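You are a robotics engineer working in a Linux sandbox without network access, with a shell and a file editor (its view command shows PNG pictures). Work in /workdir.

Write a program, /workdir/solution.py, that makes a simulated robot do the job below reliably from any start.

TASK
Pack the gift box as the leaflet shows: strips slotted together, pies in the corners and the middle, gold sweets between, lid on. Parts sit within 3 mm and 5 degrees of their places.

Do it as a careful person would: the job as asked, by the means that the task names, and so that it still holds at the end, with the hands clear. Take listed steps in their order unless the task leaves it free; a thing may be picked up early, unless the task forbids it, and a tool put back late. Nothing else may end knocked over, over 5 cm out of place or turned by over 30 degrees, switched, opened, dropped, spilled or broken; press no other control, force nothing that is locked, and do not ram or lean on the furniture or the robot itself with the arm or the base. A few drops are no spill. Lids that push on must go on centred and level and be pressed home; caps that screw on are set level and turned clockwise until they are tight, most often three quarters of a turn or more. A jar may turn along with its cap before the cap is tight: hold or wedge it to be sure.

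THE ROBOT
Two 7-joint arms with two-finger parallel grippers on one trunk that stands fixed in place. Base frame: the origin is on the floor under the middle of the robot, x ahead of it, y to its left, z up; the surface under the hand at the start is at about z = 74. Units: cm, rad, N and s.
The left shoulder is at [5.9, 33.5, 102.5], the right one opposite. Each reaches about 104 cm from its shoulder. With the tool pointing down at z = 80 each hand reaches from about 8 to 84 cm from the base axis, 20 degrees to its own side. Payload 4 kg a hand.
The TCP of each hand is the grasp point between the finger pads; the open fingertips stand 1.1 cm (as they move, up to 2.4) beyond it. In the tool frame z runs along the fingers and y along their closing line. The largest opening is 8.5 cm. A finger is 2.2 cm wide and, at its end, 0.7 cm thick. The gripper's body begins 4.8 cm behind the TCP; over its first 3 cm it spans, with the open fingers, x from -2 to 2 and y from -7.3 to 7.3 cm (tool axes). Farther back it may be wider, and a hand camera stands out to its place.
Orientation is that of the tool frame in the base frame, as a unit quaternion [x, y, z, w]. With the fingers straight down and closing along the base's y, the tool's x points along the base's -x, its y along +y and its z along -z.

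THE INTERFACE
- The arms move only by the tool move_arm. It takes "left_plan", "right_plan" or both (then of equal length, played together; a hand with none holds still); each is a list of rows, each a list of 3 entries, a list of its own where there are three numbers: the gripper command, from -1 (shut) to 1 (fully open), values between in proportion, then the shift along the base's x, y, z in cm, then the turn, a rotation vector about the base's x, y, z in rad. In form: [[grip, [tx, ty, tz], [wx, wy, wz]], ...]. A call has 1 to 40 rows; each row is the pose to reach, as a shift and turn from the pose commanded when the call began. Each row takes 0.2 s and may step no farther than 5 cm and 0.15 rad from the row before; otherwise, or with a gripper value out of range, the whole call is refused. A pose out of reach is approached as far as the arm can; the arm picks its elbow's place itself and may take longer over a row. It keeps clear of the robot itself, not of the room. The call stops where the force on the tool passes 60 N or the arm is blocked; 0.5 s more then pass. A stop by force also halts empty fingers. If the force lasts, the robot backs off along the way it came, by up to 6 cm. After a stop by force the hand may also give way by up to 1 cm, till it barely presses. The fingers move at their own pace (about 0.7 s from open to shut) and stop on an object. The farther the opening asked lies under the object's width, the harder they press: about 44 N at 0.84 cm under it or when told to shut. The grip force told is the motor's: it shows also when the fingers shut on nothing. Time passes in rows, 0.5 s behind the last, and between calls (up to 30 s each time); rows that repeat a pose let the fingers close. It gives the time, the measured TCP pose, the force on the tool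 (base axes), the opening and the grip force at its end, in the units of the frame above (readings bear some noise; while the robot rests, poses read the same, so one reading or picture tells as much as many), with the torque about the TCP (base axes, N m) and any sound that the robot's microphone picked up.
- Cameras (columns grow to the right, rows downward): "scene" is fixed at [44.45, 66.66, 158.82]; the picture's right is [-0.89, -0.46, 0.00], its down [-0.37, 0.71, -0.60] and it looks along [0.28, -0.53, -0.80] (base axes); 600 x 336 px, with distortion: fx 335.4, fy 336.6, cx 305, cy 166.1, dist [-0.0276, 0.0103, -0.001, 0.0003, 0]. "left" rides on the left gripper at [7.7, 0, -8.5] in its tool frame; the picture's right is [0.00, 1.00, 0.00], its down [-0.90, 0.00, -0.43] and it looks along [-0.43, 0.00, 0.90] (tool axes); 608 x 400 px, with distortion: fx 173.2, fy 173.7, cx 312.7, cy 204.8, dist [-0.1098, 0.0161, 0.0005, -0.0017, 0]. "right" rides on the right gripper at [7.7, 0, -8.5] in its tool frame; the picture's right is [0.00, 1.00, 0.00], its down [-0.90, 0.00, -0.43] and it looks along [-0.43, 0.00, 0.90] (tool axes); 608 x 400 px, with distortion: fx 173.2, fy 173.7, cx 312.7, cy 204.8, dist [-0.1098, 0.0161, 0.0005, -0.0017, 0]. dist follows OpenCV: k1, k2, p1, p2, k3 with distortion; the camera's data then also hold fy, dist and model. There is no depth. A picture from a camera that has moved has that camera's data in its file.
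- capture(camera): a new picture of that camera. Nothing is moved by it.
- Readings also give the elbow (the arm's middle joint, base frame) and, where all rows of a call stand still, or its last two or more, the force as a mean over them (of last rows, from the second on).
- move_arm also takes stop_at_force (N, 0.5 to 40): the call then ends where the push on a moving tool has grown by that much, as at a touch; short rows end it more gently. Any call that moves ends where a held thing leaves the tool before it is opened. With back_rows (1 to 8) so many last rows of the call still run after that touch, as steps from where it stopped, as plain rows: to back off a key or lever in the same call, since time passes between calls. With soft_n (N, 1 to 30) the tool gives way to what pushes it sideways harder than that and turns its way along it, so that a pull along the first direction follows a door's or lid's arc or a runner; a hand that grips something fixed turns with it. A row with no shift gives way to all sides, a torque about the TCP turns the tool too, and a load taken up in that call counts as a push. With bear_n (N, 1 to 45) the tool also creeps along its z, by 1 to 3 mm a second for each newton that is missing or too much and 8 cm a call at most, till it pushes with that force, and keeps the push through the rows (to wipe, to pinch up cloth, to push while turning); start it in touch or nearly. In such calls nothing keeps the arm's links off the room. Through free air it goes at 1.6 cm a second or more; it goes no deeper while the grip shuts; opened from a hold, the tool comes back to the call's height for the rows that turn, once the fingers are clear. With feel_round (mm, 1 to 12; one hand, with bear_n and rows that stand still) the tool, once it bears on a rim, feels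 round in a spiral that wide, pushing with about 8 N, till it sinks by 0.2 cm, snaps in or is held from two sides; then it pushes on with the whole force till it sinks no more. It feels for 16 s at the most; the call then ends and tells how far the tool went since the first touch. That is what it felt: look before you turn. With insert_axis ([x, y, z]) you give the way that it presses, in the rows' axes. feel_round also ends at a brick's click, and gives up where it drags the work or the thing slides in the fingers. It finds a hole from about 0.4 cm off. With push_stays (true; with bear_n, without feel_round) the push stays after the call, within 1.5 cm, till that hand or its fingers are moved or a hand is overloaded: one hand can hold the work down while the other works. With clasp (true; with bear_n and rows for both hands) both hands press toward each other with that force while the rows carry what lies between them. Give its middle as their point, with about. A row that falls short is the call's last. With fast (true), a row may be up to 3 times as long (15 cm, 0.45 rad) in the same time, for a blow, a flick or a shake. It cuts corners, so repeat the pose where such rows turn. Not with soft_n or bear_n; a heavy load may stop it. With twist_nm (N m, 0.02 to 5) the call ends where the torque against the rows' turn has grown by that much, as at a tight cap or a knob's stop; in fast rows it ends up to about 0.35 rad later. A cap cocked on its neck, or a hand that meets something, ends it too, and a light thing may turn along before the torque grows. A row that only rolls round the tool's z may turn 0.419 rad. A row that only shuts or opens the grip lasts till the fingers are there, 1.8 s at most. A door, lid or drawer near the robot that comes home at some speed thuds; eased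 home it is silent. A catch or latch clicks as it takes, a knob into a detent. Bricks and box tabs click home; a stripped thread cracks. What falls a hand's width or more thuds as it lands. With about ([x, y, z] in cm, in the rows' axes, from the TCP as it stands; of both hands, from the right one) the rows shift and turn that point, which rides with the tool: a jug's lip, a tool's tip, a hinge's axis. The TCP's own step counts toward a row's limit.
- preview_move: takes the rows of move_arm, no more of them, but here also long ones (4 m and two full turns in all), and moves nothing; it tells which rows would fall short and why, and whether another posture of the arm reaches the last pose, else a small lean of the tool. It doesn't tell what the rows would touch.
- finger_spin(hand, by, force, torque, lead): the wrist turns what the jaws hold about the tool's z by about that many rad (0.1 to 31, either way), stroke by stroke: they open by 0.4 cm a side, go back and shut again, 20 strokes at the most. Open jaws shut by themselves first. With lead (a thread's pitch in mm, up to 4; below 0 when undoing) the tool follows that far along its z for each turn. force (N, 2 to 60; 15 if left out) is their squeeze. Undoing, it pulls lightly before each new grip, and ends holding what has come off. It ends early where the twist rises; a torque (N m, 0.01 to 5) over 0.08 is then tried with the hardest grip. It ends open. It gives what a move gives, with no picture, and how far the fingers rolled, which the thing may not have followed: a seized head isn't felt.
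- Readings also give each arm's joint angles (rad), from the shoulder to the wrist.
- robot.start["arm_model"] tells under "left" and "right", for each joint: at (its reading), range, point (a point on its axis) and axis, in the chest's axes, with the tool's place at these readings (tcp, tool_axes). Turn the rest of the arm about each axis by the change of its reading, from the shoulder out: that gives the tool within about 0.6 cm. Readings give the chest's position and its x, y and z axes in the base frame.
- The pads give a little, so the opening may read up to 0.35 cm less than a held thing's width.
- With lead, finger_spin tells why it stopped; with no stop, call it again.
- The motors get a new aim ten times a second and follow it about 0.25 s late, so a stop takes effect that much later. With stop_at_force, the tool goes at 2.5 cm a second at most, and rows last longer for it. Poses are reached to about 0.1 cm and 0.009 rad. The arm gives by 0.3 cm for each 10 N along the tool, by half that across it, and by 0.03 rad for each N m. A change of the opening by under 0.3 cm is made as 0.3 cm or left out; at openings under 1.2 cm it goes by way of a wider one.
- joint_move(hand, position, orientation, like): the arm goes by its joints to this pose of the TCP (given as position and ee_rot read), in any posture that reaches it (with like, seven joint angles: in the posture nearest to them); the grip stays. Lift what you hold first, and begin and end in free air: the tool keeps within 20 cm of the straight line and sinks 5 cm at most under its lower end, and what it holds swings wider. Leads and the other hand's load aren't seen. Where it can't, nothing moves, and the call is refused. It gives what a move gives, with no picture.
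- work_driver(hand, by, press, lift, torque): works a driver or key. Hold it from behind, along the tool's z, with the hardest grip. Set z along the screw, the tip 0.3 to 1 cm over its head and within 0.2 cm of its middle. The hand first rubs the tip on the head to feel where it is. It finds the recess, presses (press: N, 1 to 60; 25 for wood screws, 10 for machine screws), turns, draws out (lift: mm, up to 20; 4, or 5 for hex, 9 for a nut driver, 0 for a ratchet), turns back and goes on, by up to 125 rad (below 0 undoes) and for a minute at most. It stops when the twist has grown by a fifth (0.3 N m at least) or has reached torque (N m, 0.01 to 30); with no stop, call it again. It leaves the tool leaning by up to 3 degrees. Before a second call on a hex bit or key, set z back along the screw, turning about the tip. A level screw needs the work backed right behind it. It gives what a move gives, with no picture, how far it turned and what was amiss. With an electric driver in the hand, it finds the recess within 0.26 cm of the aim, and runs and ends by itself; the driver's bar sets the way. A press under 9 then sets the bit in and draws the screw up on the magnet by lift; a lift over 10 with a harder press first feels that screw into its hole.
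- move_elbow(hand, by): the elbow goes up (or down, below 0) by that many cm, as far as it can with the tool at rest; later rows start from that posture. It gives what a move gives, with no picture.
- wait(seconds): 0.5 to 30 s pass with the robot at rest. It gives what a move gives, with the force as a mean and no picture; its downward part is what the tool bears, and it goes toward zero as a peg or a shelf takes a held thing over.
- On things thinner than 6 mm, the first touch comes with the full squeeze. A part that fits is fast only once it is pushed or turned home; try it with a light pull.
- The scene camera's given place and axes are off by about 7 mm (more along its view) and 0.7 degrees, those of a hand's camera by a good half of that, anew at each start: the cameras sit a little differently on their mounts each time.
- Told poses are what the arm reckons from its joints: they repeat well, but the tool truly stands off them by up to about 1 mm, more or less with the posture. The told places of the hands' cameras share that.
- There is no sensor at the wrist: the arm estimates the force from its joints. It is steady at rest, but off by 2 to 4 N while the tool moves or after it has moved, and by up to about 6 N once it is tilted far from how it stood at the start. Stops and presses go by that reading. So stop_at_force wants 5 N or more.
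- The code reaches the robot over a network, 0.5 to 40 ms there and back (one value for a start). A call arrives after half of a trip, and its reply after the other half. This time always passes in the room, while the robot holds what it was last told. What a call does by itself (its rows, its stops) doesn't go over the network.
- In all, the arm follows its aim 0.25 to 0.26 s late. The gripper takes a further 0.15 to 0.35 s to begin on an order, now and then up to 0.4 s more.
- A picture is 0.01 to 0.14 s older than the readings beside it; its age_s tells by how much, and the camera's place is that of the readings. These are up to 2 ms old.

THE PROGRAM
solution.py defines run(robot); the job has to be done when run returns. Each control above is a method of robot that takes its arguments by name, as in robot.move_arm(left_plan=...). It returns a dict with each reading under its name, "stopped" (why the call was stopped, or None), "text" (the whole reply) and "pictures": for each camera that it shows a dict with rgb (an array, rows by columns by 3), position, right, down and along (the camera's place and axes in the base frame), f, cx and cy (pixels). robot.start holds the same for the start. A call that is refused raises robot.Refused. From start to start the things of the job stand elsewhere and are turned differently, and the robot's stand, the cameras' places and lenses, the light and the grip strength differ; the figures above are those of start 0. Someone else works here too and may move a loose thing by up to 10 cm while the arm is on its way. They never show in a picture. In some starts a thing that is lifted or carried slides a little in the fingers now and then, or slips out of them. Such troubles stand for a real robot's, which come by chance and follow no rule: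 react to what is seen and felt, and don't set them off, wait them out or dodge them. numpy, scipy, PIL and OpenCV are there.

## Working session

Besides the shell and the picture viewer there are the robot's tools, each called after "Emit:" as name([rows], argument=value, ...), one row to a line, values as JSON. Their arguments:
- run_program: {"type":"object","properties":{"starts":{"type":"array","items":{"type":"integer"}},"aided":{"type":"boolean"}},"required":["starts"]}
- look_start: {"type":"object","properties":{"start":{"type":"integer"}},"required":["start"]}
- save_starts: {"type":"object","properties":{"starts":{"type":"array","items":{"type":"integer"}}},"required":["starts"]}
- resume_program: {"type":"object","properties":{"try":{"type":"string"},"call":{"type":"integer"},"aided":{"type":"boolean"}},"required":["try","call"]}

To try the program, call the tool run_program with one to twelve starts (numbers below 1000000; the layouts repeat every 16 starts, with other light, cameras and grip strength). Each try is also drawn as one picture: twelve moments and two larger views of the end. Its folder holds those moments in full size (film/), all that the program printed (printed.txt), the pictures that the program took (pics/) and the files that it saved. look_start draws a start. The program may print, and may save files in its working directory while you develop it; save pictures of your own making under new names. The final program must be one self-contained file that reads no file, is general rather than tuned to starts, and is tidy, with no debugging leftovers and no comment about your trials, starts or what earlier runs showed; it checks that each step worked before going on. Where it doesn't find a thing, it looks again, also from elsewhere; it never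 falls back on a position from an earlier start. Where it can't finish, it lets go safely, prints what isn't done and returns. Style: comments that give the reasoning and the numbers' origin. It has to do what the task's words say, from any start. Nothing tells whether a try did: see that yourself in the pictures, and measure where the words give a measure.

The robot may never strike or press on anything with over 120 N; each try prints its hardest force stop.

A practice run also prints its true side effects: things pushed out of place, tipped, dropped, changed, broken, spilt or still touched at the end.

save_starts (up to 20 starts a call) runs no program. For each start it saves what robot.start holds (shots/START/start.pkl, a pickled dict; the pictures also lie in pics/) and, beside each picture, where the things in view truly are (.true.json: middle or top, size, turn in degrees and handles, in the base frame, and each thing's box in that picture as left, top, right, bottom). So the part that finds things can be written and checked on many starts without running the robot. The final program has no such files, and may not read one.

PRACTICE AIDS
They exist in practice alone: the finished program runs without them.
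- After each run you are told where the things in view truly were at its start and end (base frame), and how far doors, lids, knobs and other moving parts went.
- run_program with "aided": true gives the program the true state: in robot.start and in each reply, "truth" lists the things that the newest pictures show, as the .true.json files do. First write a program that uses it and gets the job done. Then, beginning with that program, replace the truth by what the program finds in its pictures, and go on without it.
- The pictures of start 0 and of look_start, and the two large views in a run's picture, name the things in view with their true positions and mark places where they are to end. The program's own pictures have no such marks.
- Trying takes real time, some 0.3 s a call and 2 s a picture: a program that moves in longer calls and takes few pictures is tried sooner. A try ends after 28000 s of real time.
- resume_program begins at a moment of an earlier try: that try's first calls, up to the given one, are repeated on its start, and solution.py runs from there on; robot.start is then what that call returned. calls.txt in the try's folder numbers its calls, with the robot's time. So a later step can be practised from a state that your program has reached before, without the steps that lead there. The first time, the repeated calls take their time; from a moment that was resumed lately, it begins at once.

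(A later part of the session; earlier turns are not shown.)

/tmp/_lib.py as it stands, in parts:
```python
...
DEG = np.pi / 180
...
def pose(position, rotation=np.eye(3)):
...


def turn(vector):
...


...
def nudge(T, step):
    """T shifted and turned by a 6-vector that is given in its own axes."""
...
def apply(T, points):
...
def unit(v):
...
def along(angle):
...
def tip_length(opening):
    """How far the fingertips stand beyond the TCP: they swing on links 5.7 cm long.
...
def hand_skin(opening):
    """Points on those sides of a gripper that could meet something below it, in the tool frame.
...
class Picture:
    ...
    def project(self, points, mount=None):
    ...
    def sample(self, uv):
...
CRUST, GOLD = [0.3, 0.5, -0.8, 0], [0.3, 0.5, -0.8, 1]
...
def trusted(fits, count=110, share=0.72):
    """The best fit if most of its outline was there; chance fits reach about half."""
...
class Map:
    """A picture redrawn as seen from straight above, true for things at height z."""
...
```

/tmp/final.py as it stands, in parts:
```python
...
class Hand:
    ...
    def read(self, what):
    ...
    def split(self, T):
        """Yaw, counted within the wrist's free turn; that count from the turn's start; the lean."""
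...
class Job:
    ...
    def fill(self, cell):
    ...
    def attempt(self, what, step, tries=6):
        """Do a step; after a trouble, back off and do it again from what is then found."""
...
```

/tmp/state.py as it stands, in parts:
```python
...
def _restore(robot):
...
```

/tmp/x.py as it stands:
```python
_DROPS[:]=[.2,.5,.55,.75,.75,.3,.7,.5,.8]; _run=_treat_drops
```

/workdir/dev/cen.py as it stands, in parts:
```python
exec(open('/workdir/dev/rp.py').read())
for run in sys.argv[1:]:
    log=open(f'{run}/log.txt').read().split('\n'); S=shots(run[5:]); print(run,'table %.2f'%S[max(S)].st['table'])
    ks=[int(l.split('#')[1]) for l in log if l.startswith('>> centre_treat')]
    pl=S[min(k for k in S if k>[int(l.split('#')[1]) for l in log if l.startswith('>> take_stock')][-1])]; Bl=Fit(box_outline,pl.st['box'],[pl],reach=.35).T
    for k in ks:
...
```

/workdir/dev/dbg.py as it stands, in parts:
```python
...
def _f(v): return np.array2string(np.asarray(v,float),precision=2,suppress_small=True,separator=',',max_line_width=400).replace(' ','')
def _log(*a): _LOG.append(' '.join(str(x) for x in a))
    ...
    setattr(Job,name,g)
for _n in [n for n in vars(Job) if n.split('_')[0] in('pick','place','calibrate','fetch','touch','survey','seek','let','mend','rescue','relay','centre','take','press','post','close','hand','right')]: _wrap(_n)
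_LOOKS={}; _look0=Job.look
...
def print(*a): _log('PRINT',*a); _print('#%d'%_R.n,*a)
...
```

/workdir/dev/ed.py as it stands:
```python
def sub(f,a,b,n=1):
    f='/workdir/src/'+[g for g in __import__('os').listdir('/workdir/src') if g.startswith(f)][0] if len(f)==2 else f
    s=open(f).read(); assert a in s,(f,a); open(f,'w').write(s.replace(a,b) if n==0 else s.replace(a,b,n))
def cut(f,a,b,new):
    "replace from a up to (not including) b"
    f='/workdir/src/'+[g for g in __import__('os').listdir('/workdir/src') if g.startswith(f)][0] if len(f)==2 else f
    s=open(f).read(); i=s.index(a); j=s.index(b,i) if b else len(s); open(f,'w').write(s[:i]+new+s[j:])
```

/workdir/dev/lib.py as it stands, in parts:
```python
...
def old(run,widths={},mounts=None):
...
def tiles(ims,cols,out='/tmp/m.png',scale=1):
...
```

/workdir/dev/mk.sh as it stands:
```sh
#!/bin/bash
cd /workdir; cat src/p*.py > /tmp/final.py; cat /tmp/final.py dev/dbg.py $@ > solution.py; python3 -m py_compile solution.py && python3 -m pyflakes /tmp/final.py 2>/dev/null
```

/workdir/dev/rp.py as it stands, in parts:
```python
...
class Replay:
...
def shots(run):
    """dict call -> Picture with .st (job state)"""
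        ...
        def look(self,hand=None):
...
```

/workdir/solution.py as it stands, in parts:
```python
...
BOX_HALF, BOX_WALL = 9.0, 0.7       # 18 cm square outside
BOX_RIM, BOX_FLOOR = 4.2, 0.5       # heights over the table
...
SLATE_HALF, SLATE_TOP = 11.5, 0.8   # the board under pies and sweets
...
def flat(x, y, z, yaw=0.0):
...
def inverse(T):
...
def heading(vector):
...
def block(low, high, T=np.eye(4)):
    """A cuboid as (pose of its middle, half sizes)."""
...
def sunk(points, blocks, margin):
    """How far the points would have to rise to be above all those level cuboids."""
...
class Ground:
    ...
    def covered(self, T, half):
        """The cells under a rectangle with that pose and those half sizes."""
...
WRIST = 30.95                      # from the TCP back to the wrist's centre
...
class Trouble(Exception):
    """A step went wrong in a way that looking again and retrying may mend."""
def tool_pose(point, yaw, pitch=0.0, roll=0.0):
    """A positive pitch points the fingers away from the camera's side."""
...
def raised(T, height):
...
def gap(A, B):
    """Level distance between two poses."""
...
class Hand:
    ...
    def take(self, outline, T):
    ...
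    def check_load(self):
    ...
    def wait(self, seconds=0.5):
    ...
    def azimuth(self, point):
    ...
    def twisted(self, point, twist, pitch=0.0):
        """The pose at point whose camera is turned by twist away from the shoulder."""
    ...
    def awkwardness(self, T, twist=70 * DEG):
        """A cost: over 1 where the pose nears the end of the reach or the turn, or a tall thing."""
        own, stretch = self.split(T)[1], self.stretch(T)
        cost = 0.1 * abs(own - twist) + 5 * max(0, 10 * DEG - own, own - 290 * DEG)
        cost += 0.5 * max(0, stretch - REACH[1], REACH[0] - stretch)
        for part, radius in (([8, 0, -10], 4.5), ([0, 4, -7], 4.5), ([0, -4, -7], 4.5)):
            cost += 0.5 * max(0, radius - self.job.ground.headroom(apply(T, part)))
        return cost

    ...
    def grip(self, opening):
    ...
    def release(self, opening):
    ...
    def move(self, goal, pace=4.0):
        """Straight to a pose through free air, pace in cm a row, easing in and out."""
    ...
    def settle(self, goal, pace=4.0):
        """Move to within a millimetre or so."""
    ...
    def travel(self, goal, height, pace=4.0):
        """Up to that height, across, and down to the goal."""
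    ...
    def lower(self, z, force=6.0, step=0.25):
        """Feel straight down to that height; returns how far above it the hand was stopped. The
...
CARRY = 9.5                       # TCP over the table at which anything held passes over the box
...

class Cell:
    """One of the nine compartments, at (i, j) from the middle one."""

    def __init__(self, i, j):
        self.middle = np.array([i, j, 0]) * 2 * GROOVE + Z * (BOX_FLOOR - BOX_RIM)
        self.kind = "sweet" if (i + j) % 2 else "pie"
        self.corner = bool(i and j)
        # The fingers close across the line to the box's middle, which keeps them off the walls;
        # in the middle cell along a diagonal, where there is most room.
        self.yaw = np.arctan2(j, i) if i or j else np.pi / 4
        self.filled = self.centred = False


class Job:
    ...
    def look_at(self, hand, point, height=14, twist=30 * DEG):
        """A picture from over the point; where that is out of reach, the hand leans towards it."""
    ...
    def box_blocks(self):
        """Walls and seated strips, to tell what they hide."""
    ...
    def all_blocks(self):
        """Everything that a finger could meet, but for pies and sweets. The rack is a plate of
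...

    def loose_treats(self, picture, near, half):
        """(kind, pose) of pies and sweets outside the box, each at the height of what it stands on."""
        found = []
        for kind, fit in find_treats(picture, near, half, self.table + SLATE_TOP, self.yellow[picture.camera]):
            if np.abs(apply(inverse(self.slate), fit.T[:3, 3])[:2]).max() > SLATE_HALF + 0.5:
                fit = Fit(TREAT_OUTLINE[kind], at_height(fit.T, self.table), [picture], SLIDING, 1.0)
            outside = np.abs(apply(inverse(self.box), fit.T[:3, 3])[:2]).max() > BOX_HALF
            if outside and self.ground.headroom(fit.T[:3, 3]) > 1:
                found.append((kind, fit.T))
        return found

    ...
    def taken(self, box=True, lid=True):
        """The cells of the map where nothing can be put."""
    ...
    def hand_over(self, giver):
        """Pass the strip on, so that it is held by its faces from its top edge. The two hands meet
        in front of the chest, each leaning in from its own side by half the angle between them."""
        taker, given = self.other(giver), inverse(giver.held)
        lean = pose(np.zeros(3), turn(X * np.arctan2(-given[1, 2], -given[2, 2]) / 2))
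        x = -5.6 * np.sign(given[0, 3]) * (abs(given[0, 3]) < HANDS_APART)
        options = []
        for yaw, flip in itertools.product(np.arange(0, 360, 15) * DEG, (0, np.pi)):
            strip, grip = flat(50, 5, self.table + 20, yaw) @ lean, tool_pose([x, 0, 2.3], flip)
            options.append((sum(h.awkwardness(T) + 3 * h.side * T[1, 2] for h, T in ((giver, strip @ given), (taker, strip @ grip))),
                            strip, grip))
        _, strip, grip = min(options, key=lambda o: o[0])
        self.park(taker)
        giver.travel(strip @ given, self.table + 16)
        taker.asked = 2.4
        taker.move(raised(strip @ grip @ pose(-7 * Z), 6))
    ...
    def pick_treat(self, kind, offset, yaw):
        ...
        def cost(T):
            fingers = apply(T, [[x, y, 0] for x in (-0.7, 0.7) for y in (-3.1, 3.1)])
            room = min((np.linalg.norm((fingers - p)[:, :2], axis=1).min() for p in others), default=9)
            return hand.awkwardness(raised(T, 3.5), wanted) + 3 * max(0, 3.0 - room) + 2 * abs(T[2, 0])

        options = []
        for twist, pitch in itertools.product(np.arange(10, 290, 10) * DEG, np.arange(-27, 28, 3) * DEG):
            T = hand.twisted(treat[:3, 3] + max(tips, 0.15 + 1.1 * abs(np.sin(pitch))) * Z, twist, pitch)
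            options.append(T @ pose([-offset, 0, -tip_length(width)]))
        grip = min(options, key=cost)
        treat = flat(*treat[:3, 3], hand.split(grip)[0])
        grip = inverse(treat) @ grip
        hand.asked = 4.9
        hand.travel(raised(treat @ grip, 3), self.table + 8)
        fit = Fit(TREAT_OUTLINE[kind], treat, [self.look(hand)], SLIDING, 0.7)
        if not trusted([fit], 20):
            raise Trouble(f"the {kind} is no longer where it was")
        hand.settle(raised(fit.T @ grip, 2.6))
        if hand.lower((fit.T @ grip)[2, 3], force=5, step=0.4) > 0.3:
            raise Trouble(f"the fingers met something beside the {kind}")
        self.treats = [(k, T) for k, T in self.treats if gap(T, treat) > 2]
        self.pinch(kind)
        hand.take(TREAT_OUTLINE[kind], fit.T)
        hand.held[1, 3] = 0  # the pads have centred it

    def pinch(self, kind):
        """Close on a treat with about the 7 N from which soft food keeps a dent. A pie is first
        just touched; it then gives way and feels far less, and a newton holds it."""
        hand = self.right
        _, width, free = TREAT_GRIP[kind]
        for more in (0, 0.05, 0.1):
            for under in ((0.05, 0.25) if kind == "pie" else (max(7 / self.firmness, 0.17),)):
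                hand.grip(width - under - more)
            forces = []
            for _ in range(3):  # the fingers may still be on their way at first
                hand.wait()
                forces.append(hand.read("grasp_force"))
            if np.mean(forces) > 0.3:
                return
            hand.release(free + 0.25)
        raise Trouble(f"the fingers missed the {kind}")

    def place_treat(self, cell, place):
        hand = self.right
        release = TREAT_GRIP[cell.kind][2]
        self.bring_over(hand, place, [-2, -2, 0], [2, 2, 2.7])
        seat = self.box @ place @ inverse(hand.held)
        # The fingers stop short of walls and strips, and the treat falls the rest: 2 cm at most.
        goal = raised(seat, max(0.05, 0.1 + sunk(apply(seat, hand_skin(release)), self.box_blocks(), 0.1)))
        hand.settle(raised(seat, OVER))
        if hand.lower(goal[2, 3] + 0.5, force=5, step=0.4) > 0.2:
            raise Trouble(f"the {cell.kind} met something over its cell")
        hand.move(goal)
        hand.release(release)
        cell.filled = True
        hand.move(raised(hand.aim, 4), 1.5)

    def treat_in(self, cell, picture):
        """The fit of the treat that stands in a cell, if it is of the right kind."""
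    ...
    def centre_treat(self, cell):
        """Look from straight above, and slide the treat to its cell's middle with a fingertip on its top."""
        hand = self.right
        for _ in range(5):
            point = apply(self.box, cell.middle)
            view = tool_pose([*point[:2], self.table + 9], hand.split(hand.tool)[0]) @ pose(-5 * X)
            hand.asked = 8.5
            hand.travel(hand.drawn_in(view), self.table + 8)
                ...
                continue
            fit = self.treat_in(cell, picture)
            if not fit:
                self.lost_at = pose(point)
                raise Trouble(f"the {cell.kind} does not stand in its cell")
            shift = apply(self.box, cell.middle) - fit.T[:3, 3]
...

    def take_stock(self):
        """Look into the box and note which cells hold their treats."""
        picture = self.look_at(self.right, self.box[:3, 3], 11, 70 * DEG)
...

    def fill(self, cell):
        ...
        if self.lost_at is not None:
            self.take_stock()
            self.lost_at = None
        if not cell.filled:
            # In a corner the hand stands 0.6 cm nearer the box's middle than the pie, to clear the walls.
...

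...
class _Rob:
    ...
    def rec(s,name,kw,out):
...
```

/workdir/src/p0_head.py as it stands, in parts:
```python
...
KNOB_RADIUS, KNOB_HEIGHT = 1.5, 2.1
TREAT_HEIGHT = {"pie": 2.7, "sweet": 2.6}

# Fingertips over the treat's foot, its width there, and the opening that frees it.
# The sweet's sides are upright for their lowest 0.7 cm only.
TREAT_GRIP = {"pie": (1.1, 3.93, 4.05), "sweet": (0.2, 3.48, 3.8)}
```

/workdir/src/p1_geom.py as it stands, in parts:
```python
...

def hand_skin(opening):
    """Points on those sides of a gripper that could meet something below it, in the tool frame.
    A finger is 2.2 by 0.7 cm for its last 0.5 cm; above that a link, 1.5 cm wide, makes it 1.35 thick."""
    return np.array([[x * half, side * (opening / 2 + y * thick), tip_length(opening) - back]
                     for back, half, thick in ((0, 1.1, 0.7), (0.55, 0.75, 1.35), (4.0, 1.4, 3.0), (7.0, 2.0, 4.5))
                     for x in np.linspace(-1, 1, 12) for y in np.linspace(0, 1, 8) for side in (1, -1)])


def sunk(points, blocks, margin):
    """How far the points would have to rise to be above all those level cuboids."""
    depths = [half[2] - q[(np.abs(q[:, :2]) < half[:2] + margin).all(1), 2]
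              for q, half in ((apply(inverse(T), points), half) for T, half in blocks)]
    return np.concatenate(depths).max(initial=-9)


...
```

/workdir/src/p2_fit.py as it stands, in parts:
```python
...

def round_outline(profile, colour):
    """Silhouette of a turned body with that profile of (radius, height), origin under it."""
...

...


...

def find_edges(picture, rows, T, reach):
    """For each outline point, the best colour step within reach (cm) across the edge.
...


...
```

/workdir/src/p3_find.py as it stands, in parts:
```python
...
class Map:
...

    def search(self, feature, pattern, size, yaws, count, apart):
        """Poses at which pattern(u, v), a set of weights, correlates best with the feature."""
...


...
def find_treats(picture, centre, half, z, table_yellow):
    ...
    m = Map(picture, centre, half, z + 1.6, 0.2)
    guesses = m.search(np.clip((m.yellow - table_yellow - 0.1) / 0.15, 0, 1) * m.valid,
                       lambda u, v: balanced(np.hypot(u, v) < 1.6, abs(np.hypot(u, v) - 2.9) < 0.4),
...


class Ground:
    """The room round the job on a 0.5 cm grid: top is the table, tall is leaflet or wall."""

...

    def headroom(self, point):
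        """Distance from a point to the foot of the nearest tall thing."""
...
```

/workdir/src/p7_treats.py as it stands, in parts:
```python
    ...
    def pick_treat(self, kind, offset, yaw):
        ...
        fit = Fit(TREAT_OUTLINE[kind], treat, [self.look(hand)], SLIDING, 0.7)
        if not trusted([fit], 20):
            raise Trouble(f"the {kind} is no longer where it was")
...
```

```bash
cd /workdir && cat dev/lib.py | head -30; cat > /tmp/c.py <<'E'
exec(open('/workdir/dev/rp.py').read())
import glob
ims=[]
def panel(p,c):
    ray=unit(c-p.eye); u=unit(np.cross(ray,p.told[:3,1])); v=np.cross(ray,u); a=np.arange(-6,6,.1)
    P=c+a[:,None,None]*v+a[None,:,None]*u; rgb=np.maximum(p.sample(p.project(P.reshape(-1,3)).reshape(120,120,2)),0)
    r,g,b=np.log(rgb+6).transpose(2,0,1); ty=p.st['yellow']['right']
    f=lambda x:np.repeat(np.clip(x,0,255)[...,None],3,2)
    return np.vstack([rgb,f(100+(g-b-ty)*300),f(128+(r-g-np.median(r-g))*400),f(128+(b-np.median(b))*100)])
S=shots('029_start25')
for k in (24,49,52,73): 
    t=[t for t in S[49].truth if 'pie' in t['name'] and t['tilt']>10][0]; ims.append(panel(S[k],np.array(t['centre'])))
for run in sorted(glob.glob('runs/030*'))[:4]:
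    S=shots(run[5:]); log=open(run+'/log.txt').read().split('\n')
    for w,j in (('>> pick_treat',0),('>> take_stock',-1)):
        k=[int(l.split('#')[1]) for l in log if l.startswith(w)][j]; p=S[min(i for i in S if i>k)]
        t=max([t for t in p.truth if 'pie' in t['name']],key=lambda t:np.linalg.norm(t['centre']-p.eye)); ims.append(panel(p,np.array(t['centre'])))
tiles(ims,12,scale=1)
E
python3 /tmp/c.py
```

```text
import sys,pickle,glob,json,time
sys.path.insert(0,'/workdir/dev')
def build(parts):
    return ''.join(open(f).read() for p in parts for f in sorted(glob.glob(f'/workdir/src/{p}*.py')))
exec(compile(build(['p0','p1','p2','p3']),'/tmp/_lib.py','exec')); open('/tmp/_lib.py','w').write(build(['p0','p1','p2','p3']))
RUNS={i:'011_start%d'%i for i in (1,2,3,4,5,6,8,9,10,11,12,13)}; RUNS[7]='010_start7'
def camT(n,c):
    _s=pickle.load(open(f'/workdir/shots/{n}/start.pkl','rb'))
    return inverse(pose(_s[c+'_position'],Rotation.from_quat(_s[c+'_ee_rot']).as_matrix()))@Picture(_s['pictures'][c],np.zeros(6),[]).told
def start_truth(i):
    T={}
    for f in glob.glob(f'/workdir/shots/{i}/**/*.true.json',recursive=True):
        J=json.load(open(f)); J=J.get('things',J) if isinstance(J,dict) else J
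        for t in J: T[(t['name'],tuple(np.round(t['centre'][:2],0)))]=t
    return list(T.values())
def old(run,widths={},mounts=None):
    mounts=mounts or {c:np.zeros(6) for c in('left','right','scene')}; out=[]
    for k,(t,c,r) in enumerate(pickle.load(open(f'/workdir/runs/{run}/shots.pkl','rb'))):
        p=Picture(r['pictures'][c],mounts[c],[]); p.tag=t; p.cam=c; p.truth=r.get('truth',[])
        if c!='scene':
            p.tool=p.told@inverse(camT(int(run.split('start')[1]),c)); p.w=widths.get(k,5.0 if (run[:3] in('010','011') and k in(13,14,15)) else 8.5); p.blocks=hand_blocks(p.tool,p.w,True)
        out.append(p)
    return out
def tiles(ims,cols,out='/tmp/m.png',scale=1):
    h=max(i.shape[0] for i in ims); w=max(i.shape[1] for i in ims)
    M=np.zeros(((len(ims)+cols-1)//cols*h,cols*w,3),np.uint8)
    for k,im in enumerate(ims):
        im=np.clip(im,0,255).astype(np.uint8)
        if im.ndim==2: im=np.dstack([im]*3)
        M[k//cols*h:k//cols*h+im.shape[0],k%cols*w:k%cols*w+im.shape[1]]=im
```

View /tmp/m.png

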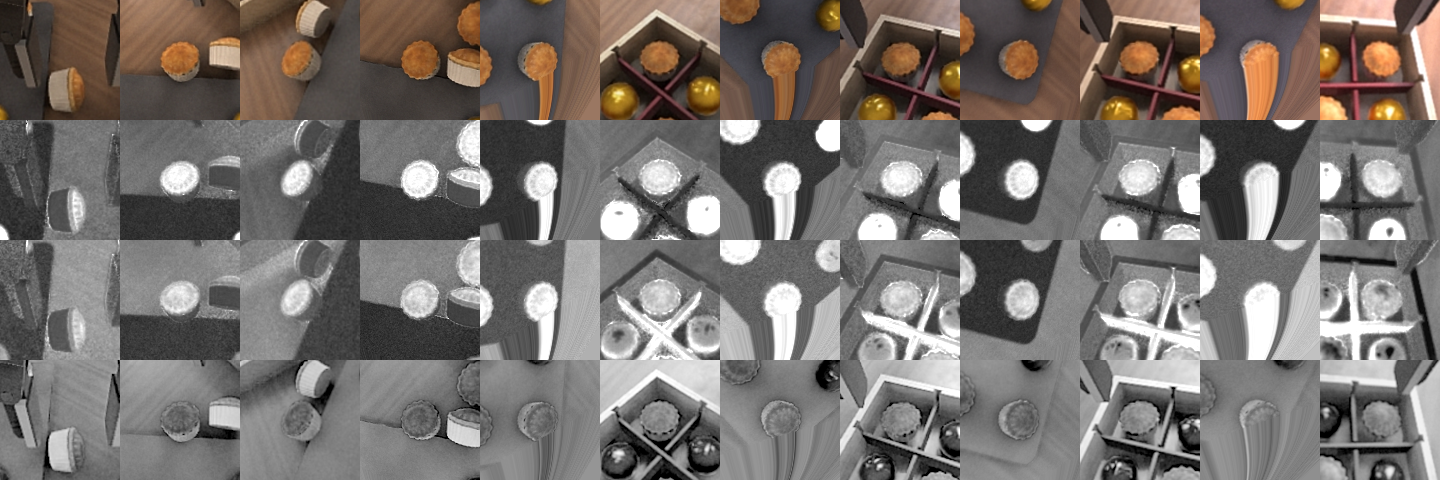

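```bash
cd /workdir && python3 - <<'E'
exec(open('dev/ed.py').read())
cut('p1','def hand_skin','def sunk','''def hand_skin(opening):
    """Points on those sides of a hand that could meet something below it, in the tool frame. A finger
    is 2.2 by 0.7 cm for its last 0.5 cm; above that a link, 1.5 cm wide, makes it 1.35 thick.
    Then come the gripper's body, the wrist and the camera."""
    fingers = [[x * half, side * (opening / 2 + y * thick), tip_length(opening) - back]
               for back, half, thick in ((0, 1.1, 0.7), (0.55, 0.75, 1.35), (2.2, 1.1, 1.5), (4.0, 1.4, 3.0), (7.0, 2.0, 4.5))
               for x in np.linspace(-1, 1, 10) for y in np.linspace(0, 1, 6) for side in (1, -1)]
    body = [[x, y, z] for x, z in ((-3.8, -6.4), (3.8, -6.4), (-3.8, -9), (-4.7, -12), (7, -7.5), (9, -7.5), (11, -7.5))
            for y in np.linspace(-3.5, 3.5, 15)]
    return np.array(fingers + body)


''')
cut('p2','def round_outline','def find_edges','''def turned(profile, count):
    """Points on a turned body with that profile of (radius, height), origin under it."""
    return np.array([r * along(a) + h * Z for r, h in profile for a in np.arange(count) * 2 * np.pi / count])


def round_outline(profile, colour):
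    """Silhouette of a turned body."""
    angles, skin = np.arange(0, 360, 6) * DEG, turned(profile, 120)

    def outline(eye):
        ray = unit(skin.mean(0) - eye)
        u = unit(np.cross(ray, X if abs(ray[0]) < 0.9 else Y))
        out = np.array([np.cos(a) * u + np.sin(a) * np.cross(ray, u) for a in angles])
        seen = (skin - eye) / ((skin - eye) @ ray)[:, None]
        points = skin[(seen @ out.T).argmax(0)]
        return np.split(np.hstack([points, np.cross(out, ray), out, np.tile(colour, (len(out), 1))]), 4)
    return outline


TREAT_OUTLINE = {"pie": round_outline(TREAT_SHAPE["pie"], CRUST), "sweet": round_outline(TREAT_SHAPE["sweet"], GOLD)}


''')
sub('p0','''TREAT_HEIGHT = {"pie": 2.7, "sweet": 2.6}
''','''TREAT_HEIGHT = {"pie": 2.7, "sweet": 2.6}

# Profiles of (radius, height). A pie is known by its crust, which sits on a paper cup; a sweet is a dome.
TREAT_SHAPE = {"pie": [(1.9, 1.85), (1.9, 1.92), (1.2, 2.4), (0.01, 2.7)],
               "sweet": [(1.4, 0)] + [(1.66 * np.cos(a), 1 + 1.6 * np.sin(a)) for a in np.linspace(0, 1.5, 9)]}
PIE_CUP = [(1.55, 0), (1.8, 1.65)]
''')
sub('p3','''    def search(self, feature''','''    def golden(self, table_yellow):
        """1 on crust and foil, 0 on all else."""
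        return np.clip((self.yellow - table_yellow - 0.1) / 0.15, 0, 1) * self.valid

    def search(self, feature''')
sub('p3','m.search(np.clip((m.yellow - table_yellow - 0.1) / 0.15, 0, 1) * m.valid,','m.search(m.golden(table_yellow),')
sub('p3','class Ground:','''def find_gold(pictures, centre, half, table, table_yellow, blocks, allowed):
    """The point where most pictures agree on crust or foil, or None."""
    spots = []
    for z in (1.5, 3, 4.5):
        maps = [Map(p, centre, half, table + z, 0.3, blocks=blocks) for p in pictures]
        shares = [np.sqrt(cv2.GaussianBlur((m.golden(table_yellow) > 0.9) * 1.0, (0, 0), 3)) for m in maps]
        score = (np.sum(shares, 0) - np.max(shares, 0)) * allowed(maps[0].points)
        spots.append((score.max(), maps[0].points.reshape(-1, 3)[score.argmax()]))
    score, point = max(spots, key=lambda s: s[0])
    return point if score > 0.25 else None


def fit_fallen_treat(pictures, point, table_yellow, blocks):
    """(kind, pose) of the treat that lies near that point in any way, or None: the pose in which
    its crust or foil covers most of the yellow in the pictures, and least else."""
    maps = [Map(p, point, 6, point[2], 0.08, blocks=blocks) for p in pictures]
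    yellow = np.concatenate([m.yellow[(m.golden(table_yellow) > 0.9) & (np.linalg.norm(m.points - point, axis=2) < 1.5)]
                             for m in maps])
    if not len(yellow):
        return None
    kind = "sweet" if np.median(yellow) - table_yellow > 0.72 else "pie"
    weights = [(2 * m.golden(table_yellow + 0.3 * (kind == "sweet")) - m.valid).astype(np.float32) for m in maps]
    middle = pose(-1.5 * Z)
    skins = [apply(middle, turned(profile, 24)) for profile in (TREAT_SHAPE[kind], PIE_CUP)]

    def score(T):
        total = 0
        for p, weight in zip(pictures, weights):
            mask = np.zeros(weight.shape, np.float32)
            cup_in_front = kind == "pie" and (p.eye - T[:3, 3]) @ T[:3, 2] < 0
            for skin, paint in zip(skins[:1 + cup_in_front], (1, 0)):
                rays = apply(T, skin) - p.eye
                cells = (p.eye + rays / rays[:, 2:] * (point - p.eye)[2] - maps[0].points[0, 0]) / maps[0].cell
                cv2.fillConvexPoly(mask, cv2.convexHull((16 * cells[:, 1::-1]).astype(np.int32)), paint, shift=4)
            total += np.vdot(mask, weight)
        return total * maps[0].cell ** 2 / len(maps)

    def climb(T, sizes, freedoms=5):
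        best = score(T)
        for size in sizes:
            for _ in range(8):
                steps = [nudge(T, s * size * e) for e in np.diag([1, 1, 1, 0.7, 0.7, 0])[:freedoms] for s in (1, -1)]
                value, step = max(((score(S), S) for S in steps), key=lambda o: o[0])
                if value <= best:
                    break
                best, T = value, step
        return best, T

    upright = climb(pose(point), (0.8, 0.3, 0.1, 0.04), 3)
    starts = [upright[1] @ pose(np.zeros(3), turn(along(a * DEG) * tilt * DEG))
              for tilt in (30, 90, 150) for a in range(0, 360, 60)]
    rough = sorted((climb(T, (0.5, 0.25)) for T in starts), key=lambda o: -o[0])
    toppled = max((climb(T, (0.12, 0.05)) for _, T in rough[:4]), key=lambda o: o[0])
    # Two more freedoms gain up to 2 % by chance. Under 0.3 square cm of yellow a picture is no treat.
    value, T = upright if upright[0] > 0.98 * toppled[0] else toppled
    fit_fallen_treat.info = (upright[0], toppled[0], np.degrees(np.arccos(toppled[1][2, 2])))  # DEV
    return (kind, T @ middle) if value > 0.3 else None


class Ground:''')
sub('p3','''    def headroom(self, point):''','''    def on_table(self, points):
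        cells = np.clip(np.round((points[..., :2] - self.points[0, 0]) / 0.5).astype(int), 0, len(self.top) - 1)
        return self.top[cells[..., 0], cells[..., 1]]

    def headroom(self, point):''')
sub('p7','if not trusted([fit], 20):','if not trusted([fit], 20, 0.58):')
E
cat > /tmp/c.py <<'E'
exec(open('/workdir/dev/rp.py').read())
S=shots('029_start25'); ty=S[24].st['yellow']['right']
for ks in ((21,24,28),(46,49,52,55),(52,55,70,73)):
    for t in {str(t['centre']):t for k in ks for t in S[k].truth if t['tilt']>10 and 'pie' in t['name']}.values():
        t0=time.time(); r=fit_fallen_treat([S[k] for k in ks],np.array(t['centre'])+[.5,-.5,.7],ty,[])
        print(ks,r[0],(apply(r[1],1.35*Z)-t['centre']).round(2),t['tilt'],np.round(fit_fallen_treat.info,1),'%.1fs'%(time.time()-t0))
for run in sorted(glob.glob('runs/030*'))[:3]:
    S=shots(run[5:]); log=open(run+'/log.txt').read().split('\n'); ks=[min(j for j in S if j>int(l.split('#')[1])) for l in log if l.startswith('>> pick_treat')][:4]; ty=S[ks[0]].st['yellow']['right']
    for t in [t for t in S[ks[-1]].truth if ('pie' in t['name'] or 'sweet' in t['name']) and t['centre'][2]>76][:5]:
        r=fit_fallen_treat([S[k] for k in ks],np.array(t['centre'])+[.5,-.5,.7],ty,[])
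        print(t['name'][-5:],r[0],(apply(r[1],1.35*Z)-t['centre']).round(2),t['tilt'],np.round(fit_fallen_treat.info,2))
E
python3 /tmp/c.py
```

```text
(21, 24, 28) pie [0.16 0.22 0.51] 80 [-3.4  3.2 75. ] 0.4s
(46, 49, 52, 55) pie [-0.04  0.05  0.04] 17 [ 7.5  8.8 14.3] 0.5sTraceback (most recent call last):
  File "/tmp/c.py", line 6, in <module>
    print(ks,r[0],(apply(r[1],1.35*Z)-t['centre']).round(2),t['tilt'],np.round(fit_fallen_treat.info,1),'%.1fs'%(time.time()-t0))
             ~^^^
TypeError: 'NoneType' object is not subscriptable
```

```bash
cd /workdir && python3 - <<'E'
exec(open('dev/ed.py').read())
sub('p3','''    middle = pose(-1.5 * Z)
''','''    middle = pose(-turned(TREAT_SHAPE[kind], 24).mean(0))
''')
sub('p3','''    starts = [upright[1] @ pose(np.zeros(3), turn(along(a * DEG) * tilt * DEG))
              for tilt in (30, 90, 150) for a in range(0, 360, 60)]''','''    start = upright[1][:3, 3] if upright[0] > 3 else point
    starts = [pose(start, turn(along(a * DEG) * tilt * DEG)) for tilt in (35, 90, 145) for a in range(0, 360, 45)]''')
E
cat > dev/ov.py <<'E'
def overlay(ps,kind,T):
    out=[]
    for p in ps:
        c=p.project(apply(T,[[0,0,1.4]]))[0]; h=3.5*p.focal[0]/np.linalg.norm(T[:3,3]-p.eye); a=np.linspace(-h,h,150)
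        im=np.clip(p.sample(np.stack(np.meshgrid(c[0]+a,c[1]+a),-1))*1.4,0,255).astype(np.uint8).copy()
        for prof,col in ((TREAT_SHAPE[kind],(0,255,0)),(PIE_CUP if kind=='pie' else [(1.4,0)],(0,128,255))):
            uv=(p.project(apply(T,turned(prof,24)))-c+h)/(2*h)*149; cv2.polylines(im,[cv2.convexHull((uv*16).astype(np.int32))],True,col,1,shift=4)
        out.append(im)
    return out
E
cat > /tmp/c.py <<'E'
exec(open('/workdir/dev/rp.py').read()); exec(open('dev/ov.py').read())
S=shots('029_start25'); ty=S[24].st['yellow']['right']; ims=[]
for ks,tilt in (((21,24,28,31),80),((46,49,70,73),80),((46,49,52,55),17),((70,73),99)):
    ts={t['tilt']:t for k in (24,49,52) for t in S[k].truth if t['tilt']>10 and 'pie' in t['name']}; ps=[S[k] for k in ks]
    bl=[(pose(t['centre']),np.ones(3)*2.1) for k,t in ts.items() if k!=tilt and ks[0]>40]; c=ts[tilt]['centre'] if tilt in ts else [44,7,75]
    pt=find_gold(ps,c,4,74,ty,bl,lambda p:1); r=fit_fallen_treat(ps,pt,ty,bl)
    print(ks,r[0],(apply(r[1],1.35*Z)-c).round(2),tilt,np.round(fit_fallen_treat.info,1)); ims+=overlay(ps,*r)
tiles(ims,8)
for run in sorted(glob.glob('runs/030*'))[:3]:
    S=shots(run[5:]); log=open(run+'/log.txt').read().split('\n'); ks=[min(j for j in S if j>int(l.split('#')[1])) for l in log if l.startswith('>> pick_treat')][:4]; ty=S[ks[0]].st['yellow']['right']
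    for t in [t for t in S[ks[-1]].truth if ('pie' in t['name'] or 'sweet' in t['name']) and t['centre'][2]>76][:4]:
        r=fit_fallen_treat([S[k] for k in ks],np.array(t['centre'])+[.5,-.5,.7],ty,[])
        print(t['name'][-5:],r[0],(apply(r[1],1.35*Z)-t['centre']).round(2),t['tilt'],np.round(fit_fallen_treat.info,2))
E
python3 /tmp/c.py
```

```text
(21, 24, 28, 31) pie [-0.75 -0.52  0.44] 80 [-2.8  2.2 75.9]
(46, 49, 70, 73) pie [-2.93 -3.65 -0.14] 80 [ 7.3  7.8 17.7]
(46, 49, 52, 55) pie [-0.07  0.1  -0.03] 17 [ 6.9  8.2 14. ]
(70, 73) pie [ 0.82 -2.14  1.17] 99 [ 8.1  8.2 18.4]
sweet sweet [-0.27 -0.06 -0.34] 0 [ 6.33  6.72 38.55]
e pie pie [-0.12  0.06 -0.07] 0 [10.2  10.35  4.7 ]
sweet sweet [-0.15 -0.14 -0.4 ] 0 [ 6.76  7.04 44.91]
e pie pie [-0.05 -0.02 -0.29] 0 [ 9.79 10.24  2.57]
sweet sweet [ 0.06 -0.1  -0.34] 0 [ 7.53  7.56 37.81]
sweet sweet [-0.03 -0.06 -0.3 ] 0 [ 6.6   6.76 39.81]
e pie pie [ 0.04 -0.12 -0.21] 0 [7.63 7.65 2.8 ]
sweet sweet [ 0.1  -0.1  -0.16] 0 [ 7.5   7.64 29.15]
sweet sweet [ 0.18  0.04 -0.46] 0 [ 7.4   7.51 38.67]
sweet sweet [ 0.22  0.08 -0.27] 0 [ 6.51  6.82 38.96]
e pie pie [ 0.05 -0.02 -0.28] 0 [9.24 9.48 2.91]
sweet sweet [ 0.4   0.22 -0.45] 0 [ 7.14  7.31 33.12]
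```

View /tmp/m.png

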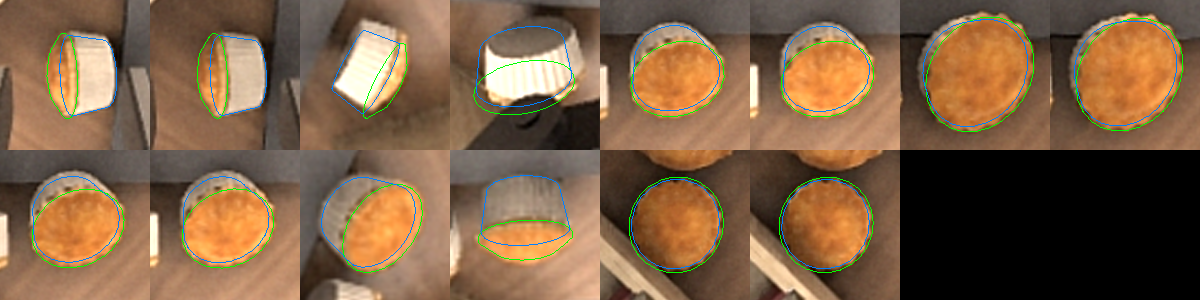

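```bash
cd /workdir && python3 - <<'E'
exec(open('dev/ed.py').read())
cut('p3','    # Two more freedoms','class Ground:','''    fit_fallen_treat.info = (upright[0], toppled[0], np.degrees(np.arccos(toppled[1][2, 2])), (upright[1] @ middle)[2, 3])  # DEV
    # A sweet hides its flat foot, but on any other side its middle lies 0.6 cm higher.
    T = upright[1] @ middle
    if abs(T[2, 3] - floor(T)) < 0.3 and upright[0] > 0.9 * toppled[0] and (kind == "sweet" or toppled[1][2, 2] > 0.985):
        return kind, flat(*T[:2, 3], floor(T))
    return (kind, toppled[1] @ middle) if toppled[0] > 0.3 else None  # square cm a picture


''')
sub('p3','def fit_fallen_treat(pictures, point, table_yellow, blocks):','def fit_fallen_treat(pictures, point, table_yellow, blocks, floor):')
sub('p3','''its crust or foil covers most of the yellow in the pictures, and least else."""''','''its crust or foil covers most of the yellow in the pictures, and least else. One that stands
    upright is put exactly at the height floor(pose)."""''')
sub('p4','''        for part, radius in (([8, 0, -10], 4.5), ([0, 4, -7], 4.5), ([0, -4, -7], 4.5)):
            cost += 0.5 * max(0, radius - self.job.ground.headroom(apply(T, part)))
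''','''        ground = self.job.ground
        for part, radius in (([8, 0, -10], 4.5), ([0, 4, -7], 4.5), ([0, -4, -7], 4.5), ([0, 0, -WRIST], 7)):
            point = apply(T, part)
            cost += 0.5 * max(0, radius - min(ground.headroom(point), point[1] - ground.right_edge))
''')
sub('p5','''    def loose_treats(self''','''    def floor_under(self, T):
        """Height of what a treat would stand on there: the box's floor, the slate or the table."""
        for thing, half, height in ((self.box, BOX_HALF, BOX_FLOOR), (self.slate, SLATE_HALF + 0.5, SLATE_TOP)):
            if within(T, thing, half):
                return self.table + height
        return self.table

    def loose_treats(self''')
sub('p5','if np.abs(apply(inverse(self.slate), fit.T[:3, 3])[:2]).max() > SLATE_HALF + 0.5:','if self.floor_under(fit.T) == self.table:')
sub('p5','''            outside = np.abs(apply(inverse(self.box), fit.T[:3, 3])[:2]).max() > BOX_HALF
            if outside and self''','''            if not within(fit.T, self.box, BOX_HALF) and self''')
sub('p5','''class Cell:''','''def within(T, square, half):
    return np.abs(apply(inverse(square), T[:3, 3])[:2]).max() < half


class Cell:''')
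sub('p7','''            return hand.awkwardness(raised(T, 3.5), wanted) + 3 * max(0, 3.0 - room) + 2 * abs(T[2, 0])''','''            wall = within(treat, self.box, BOX_HALF + 6) and max(0, sunk(apply(T, skin), self.box_blocks(), 0.2))
            return hand.awkwardness(raised(T, 3.5), wanted) + 3 * max(0, 3.0 - room) + 3 * wall + 2 * abs(T[2, 0])''')
sub('p7','''        options = []
        for twist, pitch''','''        hand.asked = 4.9
        options, skin = [], hand_skin(hand.asked)
        for twist, pitch''')
sub('p7','''        grip = inverse(treat) @ grip
        hand.asked = 4.9
''','''        grip = inverse(treat) @ grip
''')
sub('p7','self.pinch(kind)','self.pinch(kind, width, (0, 0.05, 0.1))')
cut('p7','    def pinch(','    def place_treat','''    def pinch(self, kind, width, further):
        """Close on a treat with about the 7 N from which soft food keeps a dent, and by each of
        further in turn until it is felt. A pie is first just touched; it then gives way and
        feels far less, and a newton holds it."""
        hand = self.right
        for more in further:
            for under in ((0.05, 0.25) if kind == "pie" else (max(7 / self.firmness, 0.17),)):
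                hand.grip(width - under - more)
            forces = []
            for _ in range(3):  # the fingers may still be on their way at first
                hand.wait()
                forces.append(hand.read("grasp_force"))
            if np.mean(forces) > 0.3:
                return
            hand.release(width - more + 0.4)  # the jaws make no steps under 0.3 cm
        raise Trouble(f"the fingers missed the {kind}")

''')
sub('p7','''                self.lost_at = pose(point)
''','''                self.lost_at, cell.filled = pose(point), False
''')
sub('p7','''        """Look into the box and note which cells hold their treats."""''','''        """Look into the box to check that the cells still hold their treats."""''')
sub('p7','''            fit = self.treat_in(cell, picture)
            cell.filled = bool(fit)
            cell.centred = cell.centred and cell.filled and np.hypot(*fit.step[:2]) < 0.3
''','''            fit = cell.filled and self.treat_in(cell, picture)
            cell.filled = bool(fit)
            cell.centred = cell.centred and cell.filled and np.hypot(*fit.step[:2]) < 0.27

    # -- Fallen pies and sweets

    def treat_blocks(self):
        """Cuboids round the treats that are known to stand upright."""
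        poses = [T for _, T in self.treats] + [self.box @ pose(c.middle) for c in self.cells if c.filled]
        return [block([-2.1, -2.1, 0], [2.1, 2.1, 2.8], T) for T in poses]

    def look_round(self, point):
        """Pictures from above and from four sides, by up to 45 degrees aslant."""
        hand, pictures = self.right, [self.look_at(self.right, point, 11)]
        for twist, side in ((45, 1), (45, -1), (135, -1), (135, 1)):
            above = hand.twisted(np.array([*point[:2], self.table + CARRY]), twist * DEG)
            views = [above @ pose([-6, side * y, 0]) for y in (17, 13, 9, 5)]
            for view in [T for T in views if hand.awkwardness(T) < 0.5][:1]:
                hand.travel(view, self.table + CARRY)
                pictures.append(self.look(hand))
        return pictures

    def seek_fallen_treat(self):
        """(kind, pose) of a treat that is not among the known ones, or None."""
        hand, near, yellow = self.right, self.lost_at[:3, 3], self.yellow["right"]
        pictures = []
        for point in (near, self.slate[:3, 3], self.box[:3, 3]):
            pictures += [self.look_at(hand, point + side * Y, 18) for side in (5, -5)]
            spot = find_gold(pictures, near, 12 + 5 * len(pictures), self.table, yellow, self.treat_blocks(), self.ground.on_table)
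            if spot is not None:
                found = fit_fallen_treat(self.look_round(spot), spot, yellow,
                                         self.treat_blocks() + self.box_blocks(), self.floor_under)
                if found:
                    return found

    def pick_fallen_treat(self, kind, treat):
        """Take a treat at its widest, from as near to its top side as there is room for."""
        hand, blocks = self.right, self.all_blocks() + self.treat_blocks()
        body = apply(treat, turned(TREAT_SHAPE[kind] + PIE_CUP * (kind == "pie"), 24))
        waist = apply(treat, max(TREAT_SHAPE[kind])[1] * Z)
        options = []
        for yaw, play in itertools.product(heading(treat[:3, 2]) + np.arange(0, 360, 15) * DEG, (1.2, 0.6, 0.2)):
            across = along(yaw + np.pi / 2)
            spread = (body - waist) @ across
            width, middle = np.ptp(spread) + 0.1, waist + across * (spread.max() + spread.min()) / 2
            skin = hand_skin(width + play)
            for pitch in np.arange(-45, 31, 15) * DEG:
                T = tool_pose(middle, yaw, pitch) @ pose(Z * (0.8 - tip_length(width)))
                short = max(0, 0.15 + sunk(apply(T, skin), blocks, 0.1))
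                options.append((self.lean_cost(T) + np.arccos(np.clip(-T[:3, 2] @ treat[:3, 2], -1, 1)) + 0.3 / play
                                + 2 * short + 6 * max(0, short - 0.8) + (kind == "pie") * abs(across @ treat[:3, 2])
                                + sum(gap(T, old) < 1 and abs(across @ old[:3, 1]) > 0.95 for old in self.tried),
                                raised(T, short), width, width + play))
        _, grip, width, hand.asked = min(options, key=lambda o: o[0])
        self.tried.append(grip)
        hand.travel(raised(grip, 3.5), self.table + CARRY + 1)
        hand.settle(raised(grip, 3))
        if hand.lower(grip[2, 3], force=5) > 0.1:
            hand.move(raised(hand.tool, 0.1))
        self.pinch(kind, width + 0.15, np.arange(0, 1.1, 0.15))
        hand.take(TREAT_OUTLINE[kind], treat)

    def lean_cost(self, T):
        """As awkwardness, for poses that lean far: the wrist cannot point the fingers back at the shoulder."""
        hand = self.right
        return hand.awkwardness(raised(T, 5)) + 10 * max(0, -T[:3, 2] @ along(hand.azimuth(T[:3, 3])) - 0.3)

    def stand_up(self):
        """Set the held treat down on a free spot, as upright as a lean of the hand can make it.
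        Within 45 degrees it drops onto its foot; if not, the next round finishes the turn."""
        hand, blocks = self.right, self.all_blocks() + self.treat_blocks()
        middle, skin = apply(hand.held, 1.3 * Z), hand_skin(hand.opening + 1.2)
        spots = [self.slate @ pose([x, y, 0]) for x, y in itertools.product((-6.5, 0, 6.5), repeat=2)]
        spots += [flat(x, y, self.table) for x, y in itertools.product((42, 50), range(-30, 11, 10))
                  if not self.taken()[self.ground.covered(flat(x, y, 0), 7)].any()]
        options = []
        for spot in spots:
            crowd = sum(max(0, 7.5 - gap(spot, T)) for _, T in self.treats)
            for twist, pitch in itertools.product(np.arange(15, 290, 30) * DEG, np.arange(-55, 26, 10) * DEG):
                T = hand.twisted(spot[:3, 3] + 2 * Z, twist, pitch) @ pose(-middle)
                tilt = np.arccos(np.clip((T @ hand.held)[2, 2], -1, 1))
                T = raised(T, min(0.1, tilt - 0.5))  # upright, its middle is 1.3 cm high; on an edge, 2 cm
                short = max(0, 0.3 + sunk(apply(T, skin), blocks, 0.3))
                options.append((self.lean_cost(T) + crowd + 3 * tilt + 2 * short, raised(T, short)))
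        goal = min(options, key=lambda o: o[0])[1]
        hand.travel(raised(goal, 3), self.table + CARRY + 1, 3)
        hand.lower(goal[2, 3], force=5)
        hand.check_load()
        hand.release(hand.opening + 1.2)
        self.lost_at = hand.tool @ hand.held
        hand.move(raised(hand.aim, 5), 1.5)

    def mend_treats(self):
        """Until all treats are known to stand upright, and in the box only in cells of their kind."""
        for _ in range(8):
            if self.right.holding:
                self.stand_up()
            self.take_stock()
            seen = self.loose_treats(self.look_at(self.right, self.slate[:3, 3], 18), self.slate[:3, 3], 22)
            self.treats = [(kind, T) for kind, T in self.treats if any(gap(T, S) < 0.5 for _, S in seen)]
            found = len(self.treat_blocks()) < len(self.cells) and self.seek_fallen_treat()
            if not found:
                self.lost_at, self.tried = None, []
                return
            kind, self.lost_at = found
            standing = self.lost_at[2, 3] == self.floor_under(self.lost_at)
            cell = min(self.cells, key=lambda c: gap(self.box @ pose(c.middle), self.lost_at))
            if standing and not within(self.lost_at, self.box, BOX_HALF):
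                self.treats.append(found)
            elif standing and cell.kind == kind:
                cell.filled = True
                self.centre_treat(cell)
            else:
                self.pick_fallen_treat(*found)
        raise Trouble("a fallen treat does not come to stand upright")

    # -- Filling the cells
''')
sub('p7','''            self.take_stock()
            self.lost_at = None
''','''            self.mend_treats()
''')
E
cat > /tmp/c.py <<'E'
exec(open('/workdir/dev/rp.py').read())
for run in sorted(glob.glob('runs/030*')+glob.glob('runs/028*')):
    ns={'__name__':'x'}; exec(open(f'{run}/solution.py').read(),ns); R=Replay(run[5:]); R.rec=R.rec[:12]; J=[]; i0=ns['Job'].__init__
    def init(self,r): J.append(self); i0(self,r)
    ns['Job'].__init__=init; ns['_print']=lambda *a:None
    try: ns['run'](R)
    except SystemExit: pass
    j=J[0]; print((int(run[-2:])%16,float(j.ground.right_edge),round(float(min(T[1,3] for _,T in j.treats))),len(j.treats)),end=' ')
E
python3 /tmp/c.py
```

```text
(0, -50.5, -19, 7) (1, -61.5, -38, 9) (2, -59.0, -33, 9) (3, -55.0, -30, 8) (4, -53.0, -31, 9) (5, -55.0, -30, 9) (6, -47.5, -18, 9) (7, -56.0, -32, 7) (8, -58.5, -35, 9) (10, -56.0, -34, 9) (11, -63.0, -44, 9) (13, -50.5, -23, 9) (9, -43.0, -22, 9) (12, -49.5, -23, 9) (14, -55.5, -29, 9) (15, -48.5, -21, 9) (0, -50.0, -20, 9) (1, -63.0, -39, 9) (3, -65.0, -30, 9) (6, -47.5, -19, 8) (7, -56.0, -32, 9) (11, -64.0, -44, 9) (13, -54.0, -23, 8) (0, -49.5, -19, 9) 
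```

```bash
cd /workdir && cat >> dev/drop.py <<'E'
_sft=Job.seek_fallen_treat
def _sf(self):
    r=_sft(self)
    if r:
        ts=[t for n,k,o in _REC[-10:] for t in o.get('truth') or [] if 'pie' in t['name'] or 'sweet' in t['name']]; c=apply(r[1],1.33*Z)
        t=min(ts,key=lambda t:np.linalg.norm(t['centre']-c))
        print(' ',r[0],'box',np.round(apply(inverse(self.box),t['centre'])+[0,0,4.2],1).tolist(),'tilt %d est %.0f err %.2f'%(t['tilt'],np.degrees(np.arccos(r[1][2,2])),np.linalg.norm(t['centre']-c)))
        _log('  INFO',_f(fit_fallen_treat.info))
    else: print('  none')
    return r
Job.seek_fallen_treat=_sf
def _treats(robot):
    job=_restore(robot)
    for cell in job.cells:
        if not _DROPS: break
        if not cell.centred: _ARMED[:]=[1]; job.attempt('a '+cell.kind,lambda: job.fill(cell),5)
    job.take_stock()
E
sed -i "s/'hand','right')\]/'hand','right','stand')]/" dev/dbg.py
echo '_DROPS[:]=[.2,.5,.75,.55,.8,.3,.75,.5,.8]; _run=_treats' > /tmp/x.py; dev/mk.sh /tmp/state.py dev/drop.py /tmp/x.py
```

```text
(no output)
```

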